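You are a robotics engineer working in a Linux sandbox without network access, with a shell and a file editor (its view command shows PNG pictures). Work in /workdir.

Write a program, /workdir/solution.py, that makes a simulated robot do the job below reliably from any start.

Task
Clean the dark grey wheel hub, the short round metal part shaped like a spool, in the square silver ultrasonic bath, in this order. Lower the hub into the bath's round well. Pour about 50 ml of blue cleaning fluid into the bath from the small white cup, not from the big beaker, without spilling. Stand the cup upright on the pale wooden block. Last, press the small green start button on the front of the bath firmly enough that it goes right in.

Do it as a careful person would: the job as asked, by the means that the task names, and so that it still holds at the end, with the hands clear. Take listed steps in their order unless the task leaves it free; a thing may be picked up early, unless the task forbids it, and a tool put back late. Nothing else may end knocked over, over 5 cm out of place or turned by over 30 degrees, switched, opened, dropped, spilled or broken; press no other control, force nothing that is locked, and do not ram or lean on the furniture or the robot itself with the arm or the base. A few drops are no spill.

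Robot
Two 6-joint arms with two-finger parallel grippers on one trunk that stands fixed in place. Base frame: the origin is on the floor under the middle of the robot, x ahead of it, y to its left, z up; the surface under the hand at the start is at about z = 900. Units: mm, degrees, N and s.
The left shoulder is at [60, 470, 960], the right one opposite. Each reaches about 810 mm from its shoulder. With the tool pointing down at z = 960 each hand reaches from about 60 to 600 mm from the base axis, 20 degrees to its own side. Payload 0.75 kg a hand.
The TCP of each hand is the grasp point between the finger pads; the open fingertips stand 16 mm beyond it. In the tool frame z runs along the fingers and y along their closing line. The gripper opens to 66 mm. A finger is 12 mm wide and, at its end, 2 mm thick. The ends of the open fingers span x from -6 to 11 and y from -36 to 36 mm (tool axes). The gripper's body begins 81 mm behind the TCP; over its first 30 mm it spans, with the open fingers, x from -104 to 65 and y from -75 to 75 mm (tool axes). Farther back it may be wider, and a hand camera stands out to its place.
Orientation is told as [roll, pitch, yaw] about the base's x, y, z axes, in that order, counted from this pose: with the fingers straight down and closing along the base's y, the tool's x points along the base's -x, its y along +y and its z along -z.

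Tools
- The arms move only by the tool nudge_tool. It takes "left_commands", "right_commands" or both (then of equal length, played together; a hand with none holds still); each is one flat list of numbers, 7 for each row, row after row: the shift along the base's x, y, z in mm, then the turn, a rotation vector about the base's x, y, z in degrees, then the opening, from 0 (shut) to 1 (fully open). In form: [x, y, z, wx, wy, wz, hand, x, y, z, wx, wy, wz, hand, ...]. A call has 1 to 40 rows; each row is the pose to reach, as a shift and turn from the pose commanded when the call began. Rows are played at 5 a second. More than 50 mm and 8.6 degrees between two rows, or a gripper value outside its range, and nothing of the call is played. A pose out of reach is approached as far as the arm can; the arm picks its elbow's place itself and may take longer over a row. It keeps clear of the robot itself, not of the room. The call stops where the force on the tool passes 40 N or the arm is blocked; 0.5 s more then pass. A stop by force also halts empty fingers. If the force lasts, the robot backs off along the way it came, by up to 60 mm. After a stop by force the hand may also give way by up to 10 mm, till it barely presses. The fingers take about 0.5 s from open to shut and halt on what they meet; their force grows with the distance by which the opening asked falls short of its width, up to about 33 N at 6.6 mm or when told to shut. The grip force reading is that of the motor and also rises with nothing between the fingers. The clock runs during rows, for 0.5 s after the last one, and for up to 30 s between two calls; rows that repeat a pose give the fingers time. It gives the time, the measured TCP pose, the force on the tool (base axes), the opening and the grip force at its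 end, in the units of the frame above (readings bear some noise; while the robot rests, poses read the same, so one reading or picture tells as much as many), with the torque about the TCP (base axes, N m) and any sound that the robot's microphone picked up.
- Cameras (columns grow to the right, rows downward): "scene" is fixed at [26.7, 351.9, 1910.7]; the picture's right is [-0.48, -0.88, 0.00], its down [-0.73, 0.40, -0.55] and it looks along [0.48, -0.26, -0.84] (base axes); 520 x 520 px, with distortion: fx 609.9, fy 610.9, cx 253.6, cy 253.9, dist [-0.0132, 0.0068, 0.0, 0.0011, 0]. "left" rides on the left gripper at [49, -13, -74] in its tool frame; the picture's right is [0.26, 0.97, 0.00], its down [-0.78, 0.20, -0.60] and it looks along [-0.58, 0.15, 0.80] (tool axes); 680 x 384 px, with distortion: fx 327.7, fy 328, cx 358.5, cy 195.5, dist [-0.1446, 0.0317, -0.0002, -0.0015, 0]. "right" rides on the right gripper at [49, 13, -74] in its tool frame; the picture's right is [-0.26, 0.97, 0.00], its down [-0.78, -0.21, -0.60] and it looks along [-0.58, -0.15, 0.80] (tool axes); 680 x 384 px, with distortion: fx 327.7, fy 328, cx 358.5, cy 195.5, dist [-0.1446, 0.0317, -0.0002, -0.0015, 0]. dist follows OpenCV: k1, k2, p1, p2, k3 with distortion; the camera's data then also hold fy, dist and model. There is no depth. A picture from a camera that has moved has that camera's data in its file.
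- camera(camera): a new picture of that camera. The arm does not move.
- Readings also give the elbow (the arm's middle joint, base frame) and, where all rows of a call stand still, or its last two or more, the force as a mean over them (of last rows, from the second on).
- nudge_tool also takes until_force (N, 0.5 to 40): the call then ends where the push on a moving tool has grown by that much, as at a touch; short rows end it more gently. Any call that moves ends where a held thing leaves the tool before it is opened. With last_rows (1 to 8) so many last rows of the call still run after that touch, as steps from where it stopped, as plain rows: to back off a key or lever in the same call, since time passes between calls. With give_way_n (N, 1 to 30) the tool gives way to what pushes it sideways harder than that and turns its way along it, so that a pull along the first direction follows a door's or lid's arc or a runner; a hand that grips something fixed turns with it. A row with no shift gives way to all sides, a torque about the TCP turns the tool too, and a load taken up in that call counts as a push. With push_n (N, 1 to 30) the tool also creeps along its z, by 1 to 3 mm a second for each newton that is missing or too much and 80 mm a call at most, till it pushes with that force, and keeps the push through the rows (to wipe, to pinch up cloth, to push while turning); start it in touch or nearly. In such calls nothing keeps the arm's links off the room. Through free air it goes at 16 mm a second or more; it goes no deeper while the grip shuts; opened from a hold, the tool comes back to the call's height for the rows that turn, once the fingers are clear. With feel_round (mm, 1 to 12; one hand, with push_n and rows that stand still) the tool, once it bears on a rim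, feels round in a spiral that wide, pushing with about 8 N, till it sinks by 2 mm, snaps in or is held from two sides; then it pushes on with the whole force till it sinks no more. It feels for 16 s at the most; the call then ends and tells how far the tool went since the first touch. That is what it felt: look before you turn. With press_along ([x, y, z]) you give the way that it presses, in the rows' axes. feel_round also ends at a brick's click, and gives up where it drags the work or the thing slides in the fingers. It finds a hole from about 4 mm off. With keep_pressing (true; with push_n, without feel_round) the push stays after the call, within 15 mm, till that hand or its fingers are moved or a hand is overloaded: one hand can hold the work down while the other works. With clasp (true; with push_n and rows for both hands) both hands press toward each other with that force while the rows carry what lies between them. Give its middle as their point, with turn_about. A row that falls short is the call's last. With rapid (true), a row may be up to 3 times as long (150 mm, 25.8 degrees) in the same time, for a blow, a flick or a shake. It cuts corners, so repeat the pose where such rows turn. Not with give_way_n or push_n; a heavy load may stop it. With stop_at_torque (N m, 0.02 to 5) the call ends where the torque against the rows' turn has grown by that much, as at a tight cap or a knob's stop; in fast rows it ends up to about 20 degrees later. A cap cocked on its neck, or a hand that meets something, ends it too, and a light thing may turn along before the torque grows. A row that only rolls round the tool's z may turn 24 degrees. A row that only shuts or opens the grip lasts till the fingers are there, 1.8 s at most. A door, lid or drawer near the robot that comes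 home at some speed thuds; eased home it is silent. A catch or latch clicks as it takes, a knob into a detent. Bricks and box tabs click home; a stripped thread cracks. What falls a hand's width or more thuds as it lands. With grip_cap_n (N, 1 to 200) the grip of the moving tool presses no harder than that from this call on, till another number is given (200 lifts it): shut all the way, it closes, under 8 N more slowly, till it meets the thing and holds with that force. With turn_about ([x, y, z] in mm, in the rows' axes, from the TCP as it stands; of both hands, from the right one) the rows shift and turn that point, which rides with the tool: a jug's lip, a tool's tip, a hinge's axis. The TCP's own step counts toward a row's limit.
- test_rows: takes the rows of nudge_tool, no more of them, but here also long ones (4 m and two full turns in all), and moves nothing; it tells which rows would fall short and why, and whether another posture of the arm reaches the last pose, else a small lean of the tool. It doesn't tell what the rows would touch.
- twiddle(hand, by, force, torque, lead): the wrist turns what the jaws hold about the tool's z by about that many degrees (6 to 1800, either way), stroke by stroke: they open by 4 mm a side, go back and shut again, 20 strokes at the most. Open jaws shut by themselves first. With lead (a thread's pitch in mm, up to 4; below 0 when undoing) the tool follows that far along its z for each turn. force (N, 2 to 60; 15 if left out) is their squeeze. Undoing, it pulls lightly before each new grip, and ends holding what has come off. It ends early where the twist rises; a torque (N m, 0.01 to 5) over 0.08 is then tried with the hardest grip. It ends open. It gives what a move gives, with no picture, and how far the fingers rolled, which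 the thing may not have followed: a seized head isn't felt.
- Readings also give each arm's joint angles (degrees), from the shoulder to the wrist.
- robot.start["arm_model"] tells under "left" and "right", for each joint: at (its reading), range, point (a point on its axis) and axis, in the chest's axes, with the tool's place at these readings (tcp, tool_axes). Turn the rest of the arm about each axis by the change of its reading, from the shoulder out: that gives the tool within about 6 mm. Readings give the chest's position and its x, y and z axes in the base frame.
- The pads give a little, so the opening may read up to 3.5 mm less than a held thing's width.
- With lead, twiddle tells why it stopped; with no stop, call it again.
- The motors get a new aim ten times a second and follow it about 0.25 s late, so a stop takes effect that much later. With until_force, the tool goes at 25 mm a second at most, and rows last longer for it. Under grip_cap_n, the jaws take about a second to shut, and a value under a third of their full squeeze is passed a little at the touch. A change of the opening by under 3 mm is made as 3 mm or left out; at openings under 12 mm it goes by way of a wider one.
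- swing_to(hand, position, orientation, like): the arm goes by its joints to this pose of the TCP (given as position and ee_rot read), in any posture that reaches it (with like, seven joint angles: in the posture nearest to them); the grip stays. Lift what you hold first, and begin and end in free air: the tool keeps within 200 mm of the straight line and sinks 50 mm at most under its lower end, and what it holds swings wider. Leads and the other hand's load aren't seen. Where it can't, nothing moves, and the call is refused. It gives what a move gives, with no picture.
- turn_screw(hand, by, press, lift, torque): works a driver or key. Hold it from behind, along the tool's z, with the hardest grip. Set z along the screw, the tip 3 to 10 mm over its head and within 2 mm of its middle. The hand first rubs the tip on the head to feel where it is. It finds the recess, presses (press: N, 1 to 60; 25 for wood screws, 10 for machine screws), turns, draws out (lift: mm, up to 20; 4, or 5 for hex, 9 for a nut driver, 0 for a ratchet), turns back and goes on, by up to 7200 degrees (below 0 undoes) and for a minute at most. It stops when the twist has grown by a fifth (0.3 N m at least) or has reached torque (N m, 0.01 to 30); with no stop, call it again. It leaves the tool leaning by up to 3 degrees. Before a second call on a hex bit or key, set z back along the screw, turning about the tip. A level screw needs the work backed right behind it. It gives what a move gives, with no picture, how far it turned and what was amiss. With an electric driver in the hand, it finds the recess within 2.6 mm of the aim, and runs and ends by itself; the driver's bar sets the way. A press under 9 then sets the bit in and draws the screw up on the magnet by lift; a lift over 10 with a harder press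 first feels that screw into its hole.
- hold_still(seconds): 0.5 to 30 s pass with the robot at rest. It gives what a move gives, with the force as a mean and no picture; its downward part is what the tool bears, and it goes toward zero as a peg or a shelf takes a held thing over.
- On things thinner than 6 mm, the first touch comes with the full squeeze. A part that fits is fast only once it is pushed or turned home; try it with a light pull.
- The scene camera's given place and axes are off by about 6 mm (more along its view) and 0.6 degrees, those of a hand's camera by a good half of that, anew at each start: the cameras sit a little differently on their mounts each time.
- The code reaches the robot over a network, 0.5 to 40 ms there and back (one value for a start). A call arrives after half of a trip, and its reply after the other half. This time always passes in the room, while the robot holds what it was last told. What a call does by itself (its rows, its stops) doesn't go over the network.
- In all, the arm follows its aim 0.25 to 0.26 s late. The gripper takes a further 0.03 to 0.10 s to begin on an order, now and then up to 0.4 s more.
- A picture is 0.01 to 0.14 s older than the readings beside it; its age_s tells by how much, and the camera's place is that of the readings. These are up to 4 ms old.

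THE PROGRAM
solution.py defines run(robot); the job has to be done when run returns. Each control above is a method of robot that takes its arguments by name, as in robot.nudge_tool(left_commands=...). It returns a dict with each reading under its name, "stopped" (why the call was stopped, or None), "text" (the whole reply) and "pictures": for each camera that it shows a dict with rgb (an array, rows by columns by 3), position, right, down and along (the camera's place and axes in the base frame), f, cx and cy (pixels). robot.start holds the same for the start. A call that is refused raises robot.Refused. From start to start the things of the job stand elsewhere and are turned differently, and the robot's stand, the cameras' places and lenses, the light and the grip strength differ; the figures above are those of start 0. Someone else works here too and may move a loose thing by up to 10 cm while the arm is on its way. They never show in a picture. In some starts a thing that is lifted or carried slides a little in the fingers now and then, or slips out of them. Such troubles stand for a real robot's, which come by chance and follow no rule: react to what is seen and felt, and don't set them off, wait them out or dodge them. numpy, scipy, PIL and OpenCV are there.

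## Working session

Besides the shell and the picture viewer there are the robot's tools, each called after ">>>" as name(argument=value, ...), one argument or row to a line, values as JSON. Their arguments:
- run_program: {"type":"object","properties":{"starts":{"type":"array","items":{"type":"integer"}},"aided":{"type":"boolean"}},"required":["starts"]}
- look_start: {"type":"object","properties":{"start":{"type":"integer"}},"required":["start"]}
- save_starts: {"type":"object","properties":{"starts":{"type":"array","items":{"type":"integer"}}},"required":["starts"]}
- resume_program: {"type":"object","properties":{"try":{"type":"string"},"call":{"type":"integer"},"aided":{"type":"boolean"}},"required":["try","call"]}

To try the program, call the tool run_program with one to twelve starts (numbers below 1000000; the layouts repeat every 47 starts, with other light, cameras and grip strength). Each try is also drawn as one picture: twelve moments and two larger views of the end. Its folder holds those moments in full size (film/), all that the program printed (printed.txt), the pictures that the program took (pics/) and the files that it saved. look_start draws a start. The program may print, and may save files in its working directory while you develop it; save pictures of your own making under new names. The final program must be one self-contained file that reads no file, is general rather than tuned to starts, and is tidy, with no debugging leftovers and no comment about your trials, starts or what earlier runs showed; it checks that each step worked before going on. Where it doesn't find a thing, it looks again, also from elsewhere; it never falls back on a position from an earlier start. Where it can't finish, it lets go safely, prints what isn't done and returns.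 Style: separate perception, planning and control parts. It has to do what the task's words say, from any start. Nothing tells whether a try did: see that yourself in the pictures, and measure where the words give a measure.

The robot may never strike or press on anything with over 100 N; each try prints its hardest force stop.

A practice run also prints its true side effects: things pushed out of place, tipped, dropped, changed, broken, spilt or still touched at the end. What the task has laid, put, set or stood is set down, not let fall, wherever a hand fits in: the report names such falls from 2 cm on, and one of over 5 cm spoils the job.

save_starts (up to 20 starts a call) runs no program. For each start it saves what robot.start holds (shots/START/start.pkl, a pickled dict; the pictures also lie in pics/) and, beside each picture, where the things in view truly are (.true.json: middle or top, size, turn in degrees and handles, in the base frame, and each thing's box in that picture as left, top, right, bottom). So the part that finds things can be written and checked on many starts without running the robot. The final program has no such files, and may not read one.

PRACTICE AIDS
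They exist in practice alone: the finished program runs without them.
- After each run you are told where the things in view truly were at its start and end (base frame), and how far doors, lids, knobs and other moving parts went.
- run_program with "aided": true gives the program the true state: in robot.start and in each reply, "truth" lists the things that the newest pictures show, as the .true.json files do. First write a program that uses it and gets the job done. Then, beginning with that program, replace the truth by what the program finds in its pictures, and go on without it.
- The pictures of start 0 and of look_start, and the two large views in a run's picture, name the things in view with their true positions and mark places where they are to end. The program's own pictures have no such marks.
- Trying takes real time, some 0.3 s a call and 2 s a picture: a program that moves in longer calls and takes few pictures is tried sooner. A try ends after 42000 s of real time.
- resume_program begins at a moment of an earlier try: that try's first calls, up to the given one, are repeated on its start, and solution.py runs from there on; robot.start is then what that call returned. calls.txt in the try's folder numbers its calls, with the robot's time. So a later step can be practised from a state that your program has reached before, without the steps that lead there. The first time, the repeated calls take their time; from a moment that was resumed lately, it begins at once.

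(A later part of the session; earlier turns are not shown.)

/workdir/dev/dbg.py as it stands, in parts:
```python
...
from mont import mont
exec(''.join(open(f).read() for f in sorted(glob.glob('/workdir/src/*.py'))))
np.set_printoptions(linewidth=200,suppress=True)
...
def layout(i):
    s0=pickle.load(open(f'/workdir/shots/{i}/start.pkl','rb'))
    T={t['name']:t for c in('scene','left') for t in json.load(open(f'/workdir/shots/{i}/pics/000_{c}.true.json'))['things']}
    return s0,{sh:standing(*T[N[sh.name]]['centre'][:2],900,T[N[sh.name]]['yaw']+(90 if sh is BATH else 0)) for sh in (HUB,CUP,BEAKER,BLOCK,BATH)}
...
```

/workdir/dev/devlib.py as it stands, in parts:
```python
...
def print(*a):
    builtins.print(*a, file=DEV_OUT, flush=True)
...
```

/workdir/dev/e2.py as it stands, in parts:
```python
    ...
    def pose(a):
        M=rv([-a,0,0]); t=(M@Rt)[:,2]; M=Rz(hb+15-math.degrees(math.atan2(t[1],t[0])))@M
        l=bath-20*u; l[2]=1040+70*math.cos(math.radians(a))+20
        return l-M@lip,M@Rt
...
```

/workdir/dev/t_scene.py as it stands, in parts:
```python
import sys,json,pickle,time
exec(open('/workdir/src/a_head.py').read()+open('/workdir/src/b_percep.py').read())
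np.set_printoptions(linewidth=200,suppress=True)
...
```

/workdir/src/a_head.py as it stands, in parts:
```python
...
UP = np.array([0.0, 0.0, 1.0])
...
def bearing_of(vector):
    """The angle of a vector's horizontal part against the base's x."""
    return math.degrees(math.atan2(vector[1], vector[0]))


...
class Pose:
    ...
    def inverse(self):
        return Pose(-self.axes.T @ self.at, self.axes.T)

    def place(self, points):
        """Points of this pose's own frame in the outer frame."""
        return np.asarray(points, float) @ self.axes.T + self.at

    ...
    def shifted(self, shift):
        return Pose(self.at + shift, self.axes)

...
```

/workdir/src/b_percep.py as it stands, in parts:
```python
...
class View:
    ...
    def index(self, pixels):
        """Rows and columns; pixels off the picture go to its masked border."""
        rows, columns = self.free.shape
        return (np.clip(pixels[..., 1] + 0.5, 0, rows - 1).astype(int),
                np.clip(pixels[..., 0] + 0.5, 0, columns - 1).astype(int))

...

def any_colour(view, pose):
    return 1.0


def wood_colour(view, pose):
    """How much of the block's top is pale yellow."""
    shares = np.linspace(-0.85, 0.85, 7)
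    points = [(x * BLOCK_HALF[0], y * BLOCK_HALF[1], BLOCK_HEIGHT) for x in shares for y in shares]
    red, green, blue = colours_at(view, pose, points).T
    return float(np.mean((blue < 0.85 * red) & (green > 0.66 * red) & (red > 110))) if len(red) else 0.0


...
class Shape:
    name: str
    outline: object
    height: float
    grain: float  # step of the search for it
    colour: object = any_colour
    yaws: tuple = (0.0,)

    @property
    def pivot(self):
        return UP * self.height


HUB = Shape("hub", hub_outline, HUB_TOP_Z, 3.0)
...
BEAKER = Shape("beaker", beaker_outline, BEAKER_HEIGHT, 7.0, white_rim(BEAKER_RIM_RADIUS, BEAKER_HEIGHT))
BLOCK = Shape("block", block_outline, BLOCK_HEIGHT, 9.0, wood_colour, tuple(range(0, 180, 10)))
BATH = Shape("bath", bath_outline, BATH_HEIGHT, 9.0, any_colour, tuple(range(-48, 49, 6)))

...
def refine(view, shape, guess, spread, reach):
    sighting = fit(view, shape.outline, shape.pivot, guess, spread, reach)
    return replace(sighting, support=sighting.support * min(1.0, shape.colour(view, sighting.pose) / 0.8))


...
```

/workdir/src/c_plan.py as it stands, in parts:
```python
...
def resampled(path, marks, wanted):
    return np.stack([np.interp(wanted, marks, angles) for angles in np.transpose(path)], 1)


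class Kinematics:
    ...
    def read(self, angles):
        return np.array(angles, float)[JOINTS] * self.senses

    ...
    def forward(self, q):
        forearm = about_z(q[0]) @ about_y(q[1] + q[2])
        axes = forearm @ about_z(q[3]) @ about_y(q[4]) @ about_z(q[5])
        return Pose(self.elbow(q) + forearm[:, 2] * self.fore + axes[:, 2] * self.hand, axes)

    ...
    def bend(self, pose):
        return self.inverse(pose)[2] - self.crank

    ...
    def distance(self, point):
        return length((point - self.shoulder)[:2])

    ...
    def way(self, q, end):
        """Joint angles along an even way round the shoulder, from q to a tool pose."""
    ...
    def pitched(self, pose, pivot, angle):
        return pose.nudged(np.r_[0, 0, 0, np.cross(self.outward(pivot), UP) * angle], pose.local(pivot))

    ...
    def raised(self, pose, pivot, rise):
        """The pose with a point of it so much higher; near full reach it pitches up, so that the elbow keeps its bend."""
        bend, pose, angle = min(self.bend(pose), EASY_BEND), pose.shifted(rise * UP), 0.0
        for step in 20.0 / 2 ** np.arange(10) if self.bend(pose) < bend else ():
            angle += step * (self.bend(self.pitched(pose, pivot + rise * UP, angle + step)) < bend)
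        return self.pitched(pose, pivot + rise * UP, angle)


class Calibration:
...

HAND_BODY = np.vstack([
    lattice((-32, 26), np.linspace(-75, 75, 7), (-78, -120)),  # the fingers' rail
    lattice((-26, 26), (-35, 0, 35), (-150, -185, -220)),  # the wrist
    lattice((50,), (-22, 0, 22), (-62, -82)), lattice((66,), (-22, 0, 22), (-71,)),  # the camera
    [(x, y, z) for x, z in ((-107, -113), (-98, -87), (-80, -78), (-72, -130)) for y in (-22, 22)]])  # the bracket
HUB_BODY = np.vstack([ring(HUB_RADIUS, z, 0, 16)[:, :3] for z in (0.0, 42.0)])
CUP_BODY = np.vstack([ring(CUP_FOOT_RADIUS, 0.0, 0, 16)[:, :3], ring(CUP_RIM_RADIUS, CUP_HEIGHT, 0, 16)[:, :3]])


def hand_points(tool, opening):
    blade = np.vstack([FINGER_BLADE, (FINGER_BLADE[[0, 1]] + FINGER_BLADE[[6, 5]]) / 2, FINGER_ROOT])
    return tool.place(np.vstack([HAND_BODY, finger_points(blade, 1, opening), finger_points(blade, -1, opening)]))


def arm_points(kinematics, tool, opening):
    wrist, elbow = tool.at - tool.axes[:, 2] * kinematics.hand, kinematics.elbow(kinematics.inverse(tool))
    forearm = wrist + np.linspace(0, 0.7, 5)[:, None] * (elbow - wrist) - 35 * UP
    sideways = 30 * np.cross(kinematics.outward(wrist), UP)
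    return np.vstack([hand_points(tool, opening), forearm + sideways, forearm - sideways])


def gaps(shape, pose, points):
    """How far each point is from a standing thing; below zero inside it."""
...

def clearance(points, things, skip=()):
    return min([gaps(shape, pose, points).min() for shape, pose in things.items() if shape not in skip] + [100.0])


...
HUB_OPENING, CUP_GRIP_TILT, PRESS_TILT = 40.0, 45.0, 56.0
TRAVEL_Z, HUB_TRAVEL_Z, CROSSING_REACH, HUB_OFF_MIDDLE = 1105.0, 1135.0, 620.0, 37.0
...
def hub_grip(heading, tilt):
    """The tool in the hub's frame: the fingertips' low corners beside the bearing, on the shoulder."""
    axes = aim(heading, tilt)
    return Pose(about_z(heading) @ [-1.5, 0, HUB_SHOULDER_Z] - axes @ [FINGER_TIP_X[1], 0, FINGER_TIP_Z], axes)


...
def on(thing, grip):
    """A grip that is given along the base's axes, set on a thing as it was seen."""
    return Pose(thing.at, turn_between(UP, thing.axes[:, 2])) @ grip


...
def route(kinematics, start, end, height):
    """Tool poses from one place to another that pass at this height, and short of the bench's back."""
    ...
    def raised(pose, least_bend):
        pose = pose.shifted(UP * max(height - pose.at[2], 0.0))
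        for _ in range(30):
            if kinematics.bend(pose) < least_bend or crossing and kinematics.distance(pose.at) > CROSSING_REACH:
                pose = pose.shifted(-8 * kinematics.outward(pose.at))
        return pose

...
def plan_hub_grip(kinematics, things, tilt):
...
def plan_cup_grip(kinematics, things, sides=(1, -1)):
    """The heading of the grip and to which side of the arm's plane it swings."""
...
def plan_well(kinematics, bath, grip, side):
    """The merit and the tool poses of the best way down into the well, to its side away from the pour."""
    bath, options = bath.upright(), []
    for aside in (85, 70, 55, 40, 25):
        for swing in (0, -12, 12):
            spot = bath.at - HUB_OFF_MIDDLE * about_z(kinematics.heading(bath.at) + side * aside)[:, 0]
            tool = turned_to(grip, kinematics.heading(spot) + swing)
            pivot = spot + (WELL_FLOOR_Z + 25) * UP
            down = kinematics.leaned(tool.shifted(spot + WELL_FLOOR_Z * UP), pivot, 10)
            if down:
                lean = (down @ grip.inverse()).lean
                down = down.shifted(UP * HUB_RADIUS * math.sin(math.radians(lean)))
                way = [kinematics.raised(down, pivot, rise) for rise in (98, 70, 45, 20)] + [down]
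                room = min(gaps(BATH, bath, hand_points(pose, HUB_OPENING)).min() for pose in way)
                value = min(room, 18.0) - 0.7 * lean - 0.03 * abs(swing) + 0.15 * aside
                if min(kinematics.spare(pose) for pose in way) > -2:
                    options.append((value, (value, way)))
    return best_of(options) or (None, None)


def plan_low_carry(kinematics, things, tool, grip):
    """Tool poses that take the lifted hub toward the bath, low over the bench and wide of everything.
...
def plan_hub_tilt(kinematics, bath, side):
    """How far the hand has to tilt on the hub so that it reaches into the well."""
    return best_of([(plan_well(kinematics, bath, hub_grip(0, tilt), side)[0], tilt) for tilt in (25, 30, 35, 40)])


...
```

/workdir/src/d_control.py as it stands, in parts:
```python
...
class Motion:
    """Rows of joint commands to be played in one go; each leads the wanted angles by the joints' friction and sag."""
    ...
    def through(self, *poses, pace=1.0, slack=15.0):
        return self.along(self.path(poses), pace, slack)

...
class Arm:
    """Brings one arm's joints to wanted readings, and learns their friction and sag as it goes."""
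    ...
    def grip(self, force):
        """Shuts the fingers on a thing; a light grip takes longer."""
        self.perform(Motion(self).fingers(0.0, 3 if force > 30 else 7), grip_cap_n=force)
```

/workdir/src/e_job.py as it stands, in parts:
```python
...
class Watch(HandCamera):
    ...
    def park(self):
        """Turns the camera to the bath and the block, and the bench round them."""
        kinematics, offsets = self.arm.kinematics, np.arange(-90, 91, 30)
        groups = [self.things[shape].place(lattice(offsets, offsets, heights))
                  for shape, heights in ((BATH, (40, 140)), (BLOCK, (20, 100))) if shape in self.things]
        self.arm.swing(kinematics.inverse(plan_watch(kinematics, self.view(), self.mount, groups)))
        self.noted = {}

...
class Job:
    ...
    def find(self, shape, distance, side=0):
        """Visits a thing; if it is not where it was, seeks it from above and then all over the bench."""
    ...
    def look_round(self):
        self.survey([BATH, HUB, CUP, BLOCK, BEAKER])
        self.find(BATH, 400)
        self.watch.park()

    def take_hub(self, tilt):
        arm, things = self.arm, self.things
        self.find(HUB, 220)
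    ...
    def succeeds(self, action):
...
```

View /workdir/viz/a.png

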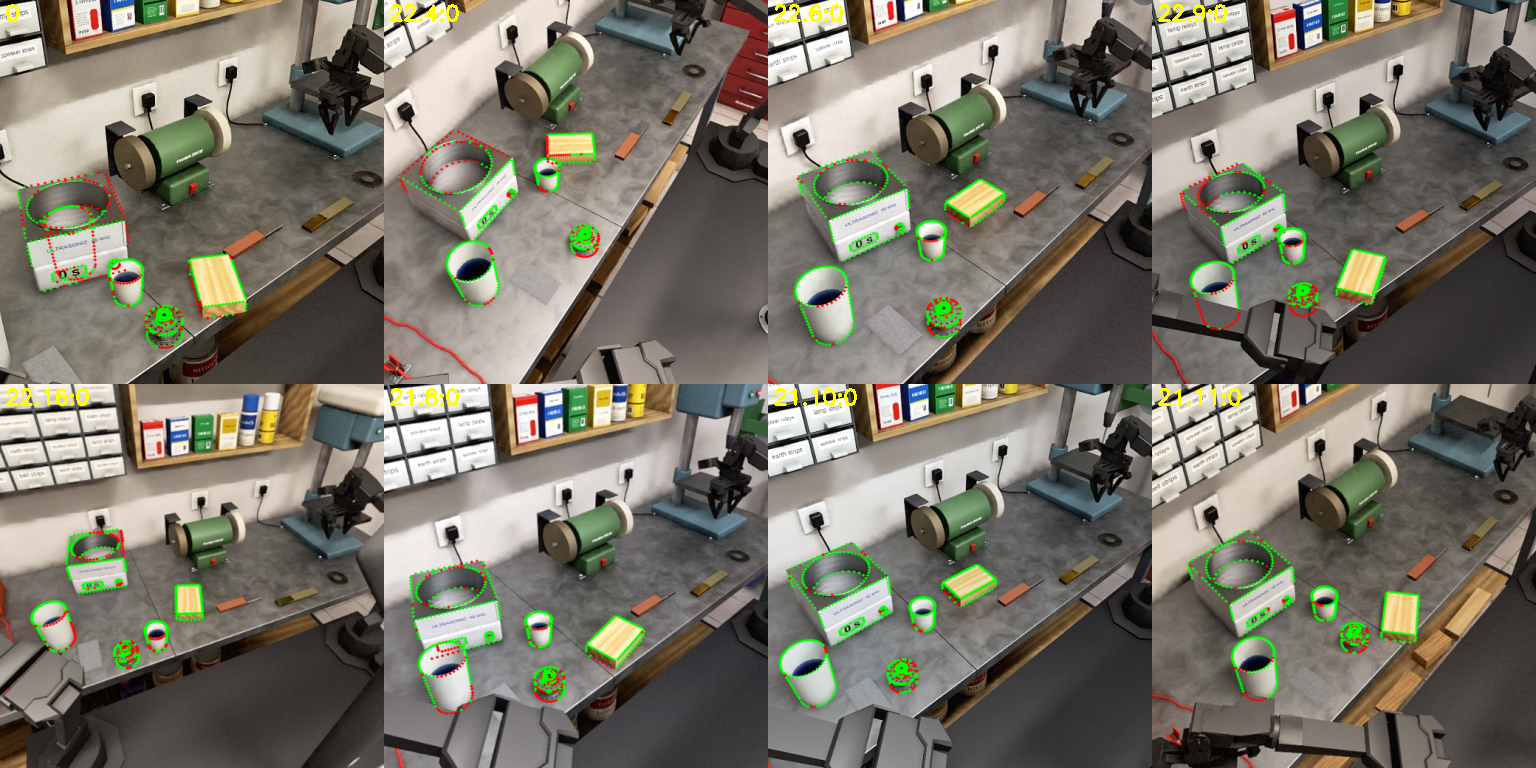

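```bash
cd /workdir && cat > dev/sub.py <<'E'
def sub(p,old,new):
    s=open(p).read(); assert s.count(old)==1,(p,old,s.count(old)); open(p,'w').write(s.replace(old,new))
H,V,P,C,J=['/workdir/src/'+n for n in('a_head.py','b_percep.py','c_plan.py','d_control.py','e_job.py')]
E
python3 - <<'E'
exec(open('/workdir/dev/sub.py').read())
sub(V,'''def wood_colour(view, pose):''','''def front_first(view, pose):
    """The bath's square top fits four ways round; its front is the side toward the robot."""
    return float(-52 < bearing_of(pose.axes[:, 0]) < 36)


def wood_colour(view, pose):''')
sub(V,'''def any_colour(view, pose):
    return 1.0
''','''def any_looks(view, pose):
    return 1.0
''')
sub(V,'''    colour: object = any_colour
''','''    likeness: object = any_looks  # from 0 to 1, by what the outline does not tell
''')
sub(V,'''9.0, any_colour, tuple(range(-48, 49, 6)))''','''9.0, front_first, tuple(range(-48, 31, 6)))''')
sub(V,'''shape.colour(view''','''shape.likeness(view''')
sub(P,'''(-80, -78), (-72, -130))''','''(-80, -78), (-90, -122), (-72, -130))''')
sub(P,'''def hand_points(tool, opening):''','''def hand_points(tool, opening):''')
sub(P,'''CUP_BODY = np''','''CABINET_EDGE = np.array([680.0, 1280.0])  # x and z of the lower front edge of the cabinets over the bench
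CUP_BODY = np''')
sub(P,'''def clearance(points, things, skip=()):
    return min([gaps(shape, pose, points).min() for shape, pose in things.items() if shape not in skip] + [100.0])
''','''def headroom(points):
    short = CABINET_EDGE - points[:, ::2]
    return (np.linalg.norm(np.maximum(short, 0), axis=1) + np.minimum(short.max(1), 0)).min()


def clearance(points, things, skip=()):
    return min(100.0, headroom(points), *[gaps(shape, pose, points).min() for shape, pose in things.items() if shape not in skip])


def ducked(kinematics, pose, pivot, above):
    """The pose, pitched up about a point till the hand, even so much higher, keeps off the cabinets."""
    for angle in range(0, 21, 2):
        tipped = kinematics.pitched(pose, pivot, angle)
        if headroom(tipped.place(HAND_BODY) + above * UP) > 24:
            break
    return tipped
''')
sub(P,'''                way = [kinematics.raised(down, pivot, rise) for rise in (98, 70, 45, 20)] + [down]
                room = min(gaps(BATH, bath, hand_points(pose, HUB_OPENING)).min() for pose in way)
                value = min(room, 18.0) - 0.7 * lean - 0.03 * abs(swing) + 0.15 * aside
''','''                way = [ducked(kinematics, kinematics.raised(down, pivot, rise), pivot + rise * UP, above)
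                       for rise, above in ((100, 60), (70, 10), (45, 10), (20, 10))] + [down]
                room = min(clearance(hand_points(pose, HUB_OPENING), {BATH: bath}) for pose in way)
                value = (min(room, 18.0) - 0.7 * lean - 0.03 * abs(swing) + 0.15 * aside
                         - 0.4 * max((way[0] @ grip.inverse()).lean - 14, 0))
''')
s=open(P).read(); a=s.index('CABINET_EDGE = '); b=s.index('\n',a)+1; l=s[a:b]; s=s[:a]+s[b:]
s=s.replace('HAND_BODY = np.vstack([',l+'HAND_BODY = np.vstack([');open(P,'w').write(s)
sub(J,'''        self.find(BATH, 400)
        self.watch.park()
''','''        self.find(BATH, 400)
        if not self.succeeds(lambda: self.find(BEAKER, 280)):
            self.things.pop(BEAKER, None)
        self.watch.park()
''')
E
cat > dev/t_well.py <<'E'
exec(open('/workdir/dev/dbg.py').read())
class R:
    def __init__(s,st): s.start=st
for a in sys.argv[1:]:
    i,dx=(list(map(int,a.split('+')))+[0])[:2]
    s0,th=layout(i); A=Arm(R(s0),'left'); K=A.kinematics; A.false_forces=[45]*9; th[BATH]=th[BATH].shifted(2.5*th[BATH].axes[:,0]+[dx,0,0])
    side=plan_cup_grip(K,th)[1]; tilt=plan_hub_tilt(K,th[BATH],side)
    if not tilt: print(a,'none'); continue
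    g=hub_grip(plan_hub_grip(K,th,tilt),tilt); tool=on(th[HUB],g).shifted(27*UP); del th[HUB]
    low=plan_low_carry(K,th,tool,g); val,way=plan_well(K,th[BATH],g,side)
    def at(pose): A.q=A.command=K.inverse(pose)
    def chk(m,body=HUB_BODY):
        q=np.array([A.q]+[r[:6] for r in m.rows]); q=resampled(q,np.arange(len(q)),np.arange(0,len(q)-1,.33)); P=[K.forward(r) for r in q]
        return 'n%d head %.0f hand %.0f load %.0f z%.0f'%(len(m.rows),min(headroom(p.place(HAND_BODY)) for p in P),min(min(gaps(s,t,arm_points(K,p,40)).min() for s,t in th.items()) for p in P),min(min(gaps(s,t,(p@g.inverse()).place(body)).min() for s,t in th.items()) for p in P),max(p.at[2] for p in P))
    at(low[-1] if low else tool); o1=chk(Motion(A).through(*route(K,A.tool,way[0],HUB_TRAVEL_Z),pace=1.8,slack=100))
    at(way[0]); o2=chk(Motion(A).through(*way,pace=.8,slack=20)); at(way[-1]); o3=chk(Motion(A).through(*way[-2::-1],pace=.8,slack=20))
    print(a,'x%.0f d%.0f'%(th[BATH].at[0],K.distance(th[BATH].at)),'low',len(low),'tilt',tilt,'leans',[round((w@g.inverse()).lean) for w in way],'bends',[round(K.bend(w)) for w in way],'|',o1,'|',o2,'|',o3,flush=True)
E
python3 dev/t_well.py 15 15+20 16 0 26 30 11 17 6 9 4 1 3 34 36
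```

```text
15 x721 d692 low 2 tilt 40 leans [31, 24, 5, 2, 0] bends [58, 53, 13, 13, 13] | n11 head 34 hand 45 load 22 z1133 | n89 head 11 hand 1 load 13 z1129 | n90 head 13 hand 7 load 13 z1132
15+20 x741 d711 low 2 tilt 40 leans [31, 24, 5, 2, 0] bends [57, 52, 12, 12, 12] | n11 head 33 hand 49 load 22 z1132 | n95 head 11 hand -1 load 12 z1129 | n96 head 13 hand 8 load 10 z1132
16 x707 d670 low 1 tilt 35 leans [25, 18, 5, 2, 0] bends [50, 43, 11, 11, 11] | n10 head 35 hand 45 load 21 z1133 | n96 head 15 hand 3 load 14 z1132 | n96 head 14 hand 12 load 11 z1135
0 x729 d700 low 1 tilt 40 leans [31, 24, 5, 2, 0] bends [58, 53, 15, 15, 15] | n11 head 35 hand 43 load 21 z1132 | n78 head 13 hand -3 load 13 z1129 | n78 head 13 hand 8 load 11 z1133
26 x710 d716 low 1 tilt 40 leans [26, 18, 6, 3, 1] bends [49, 42, 11, 11, 11] | n15 head 36 hand 40 load 20 z1132 | n87 head 15 hand -1 load 12 z1131 | n88 head 15 hand 8 load 10 z1135
30 x700 d708 low 1 tilt 40 leans [21, 16, 5, 2, 0] bends [42, 38, 11, 11, 11] | n13 head 30 hand 54 load 22 z1147 | n88 head 17 hand -2 load 12 z1152 | n89 head 17 hand 8 load 11 z1157
11 x704 d696 low 1 tilt 35 leans [23, 18, 5, 2, 0] bends [48, 44, 15, 15, 15] | n11 head 31 hand 52 load 21 z1132 | n75 head 14 hand 2 load 12 z1133 | n76 head 15 hand 11 load 8 z1136
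17 x686 d710 low 1 tilt 40 leans [19, 14, 5, 2, 0] bends [39, 35, 14, 14, 14] | n15 head 32 hand 29 load 14 z1162 | n67 head 20 hand -1 load 12 z1150 | n68 head 18 hand 7 load 10 z1154
6 x629 d709 low 1 tilt 40 leans [11, 8, 5, 2, 0] bends [15, 15, 15, 15, 15] | n28 head 55 hand 48 load 20 z1218 | n7 head 55 hand -1 load 13 z1135 | n10 head 55 hand 7 load 14 z1140
9 x651 d657 low 1 tilt 35 leans [16, 12, 5, 2, 0] bends [38, 38, 27, 27, 27] | n15 head 29 hand 30 load 23 z1167 | n37 head 22 hand 3 load 14 z1135 | n34 head 21 hand 12 load 13 z1147
4 x618 d644 low 1 tilt 30 leans [12, 8, 5, 2, 0] bends [22, 22, 22, 22, 22] | n24 head 67 hand 43 load 19 z1196 | n7 head 67 hand 5 load 14 z1136 | n10 head 66 hand 15 load 14 z1140
1 x583 d569 low 2 tilt 25 leans [13, 9, 5, 2, 0] bends [50, 50, 50, 50, 50] | n11 head 67 hand 36 load 24 z1133 | n7 head 63 hand 10 load 13 z1136 | n7 head 66 hand 18 load 14 z1146
3 x699 d696 low 0 tilt 35 leans [23, 18, 5, 2, 0] bends [48, 44, 15, 15, 15] | n19 head 35 hand 55 load 21 z1133 | n75 head 18 hand 2 load 12 z1133 | n76 head 17 hand 11 load 8 z1136
34 x716 d709 low 0 tilt 40 leans [18, 13, 6, 3, 1] bends [35, 30, 15, 15, 15] | n24 head 30 hand 67 load 20 z1183 | n59 head 24 hand 1 load 13 z1154 | n60 head 23 hand 8 load 9 z1146
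36 x678 d702 low 1 tilt 40 leans [11, 8, 5, 2, 0] bends [13, 13, 13, 13, 13] | n29 head 37 hand 59 load 19 z1220 | n7 head 37 hand -3 load 13 z1135 | n10 head 37 hand 8 load 14 z1140
```

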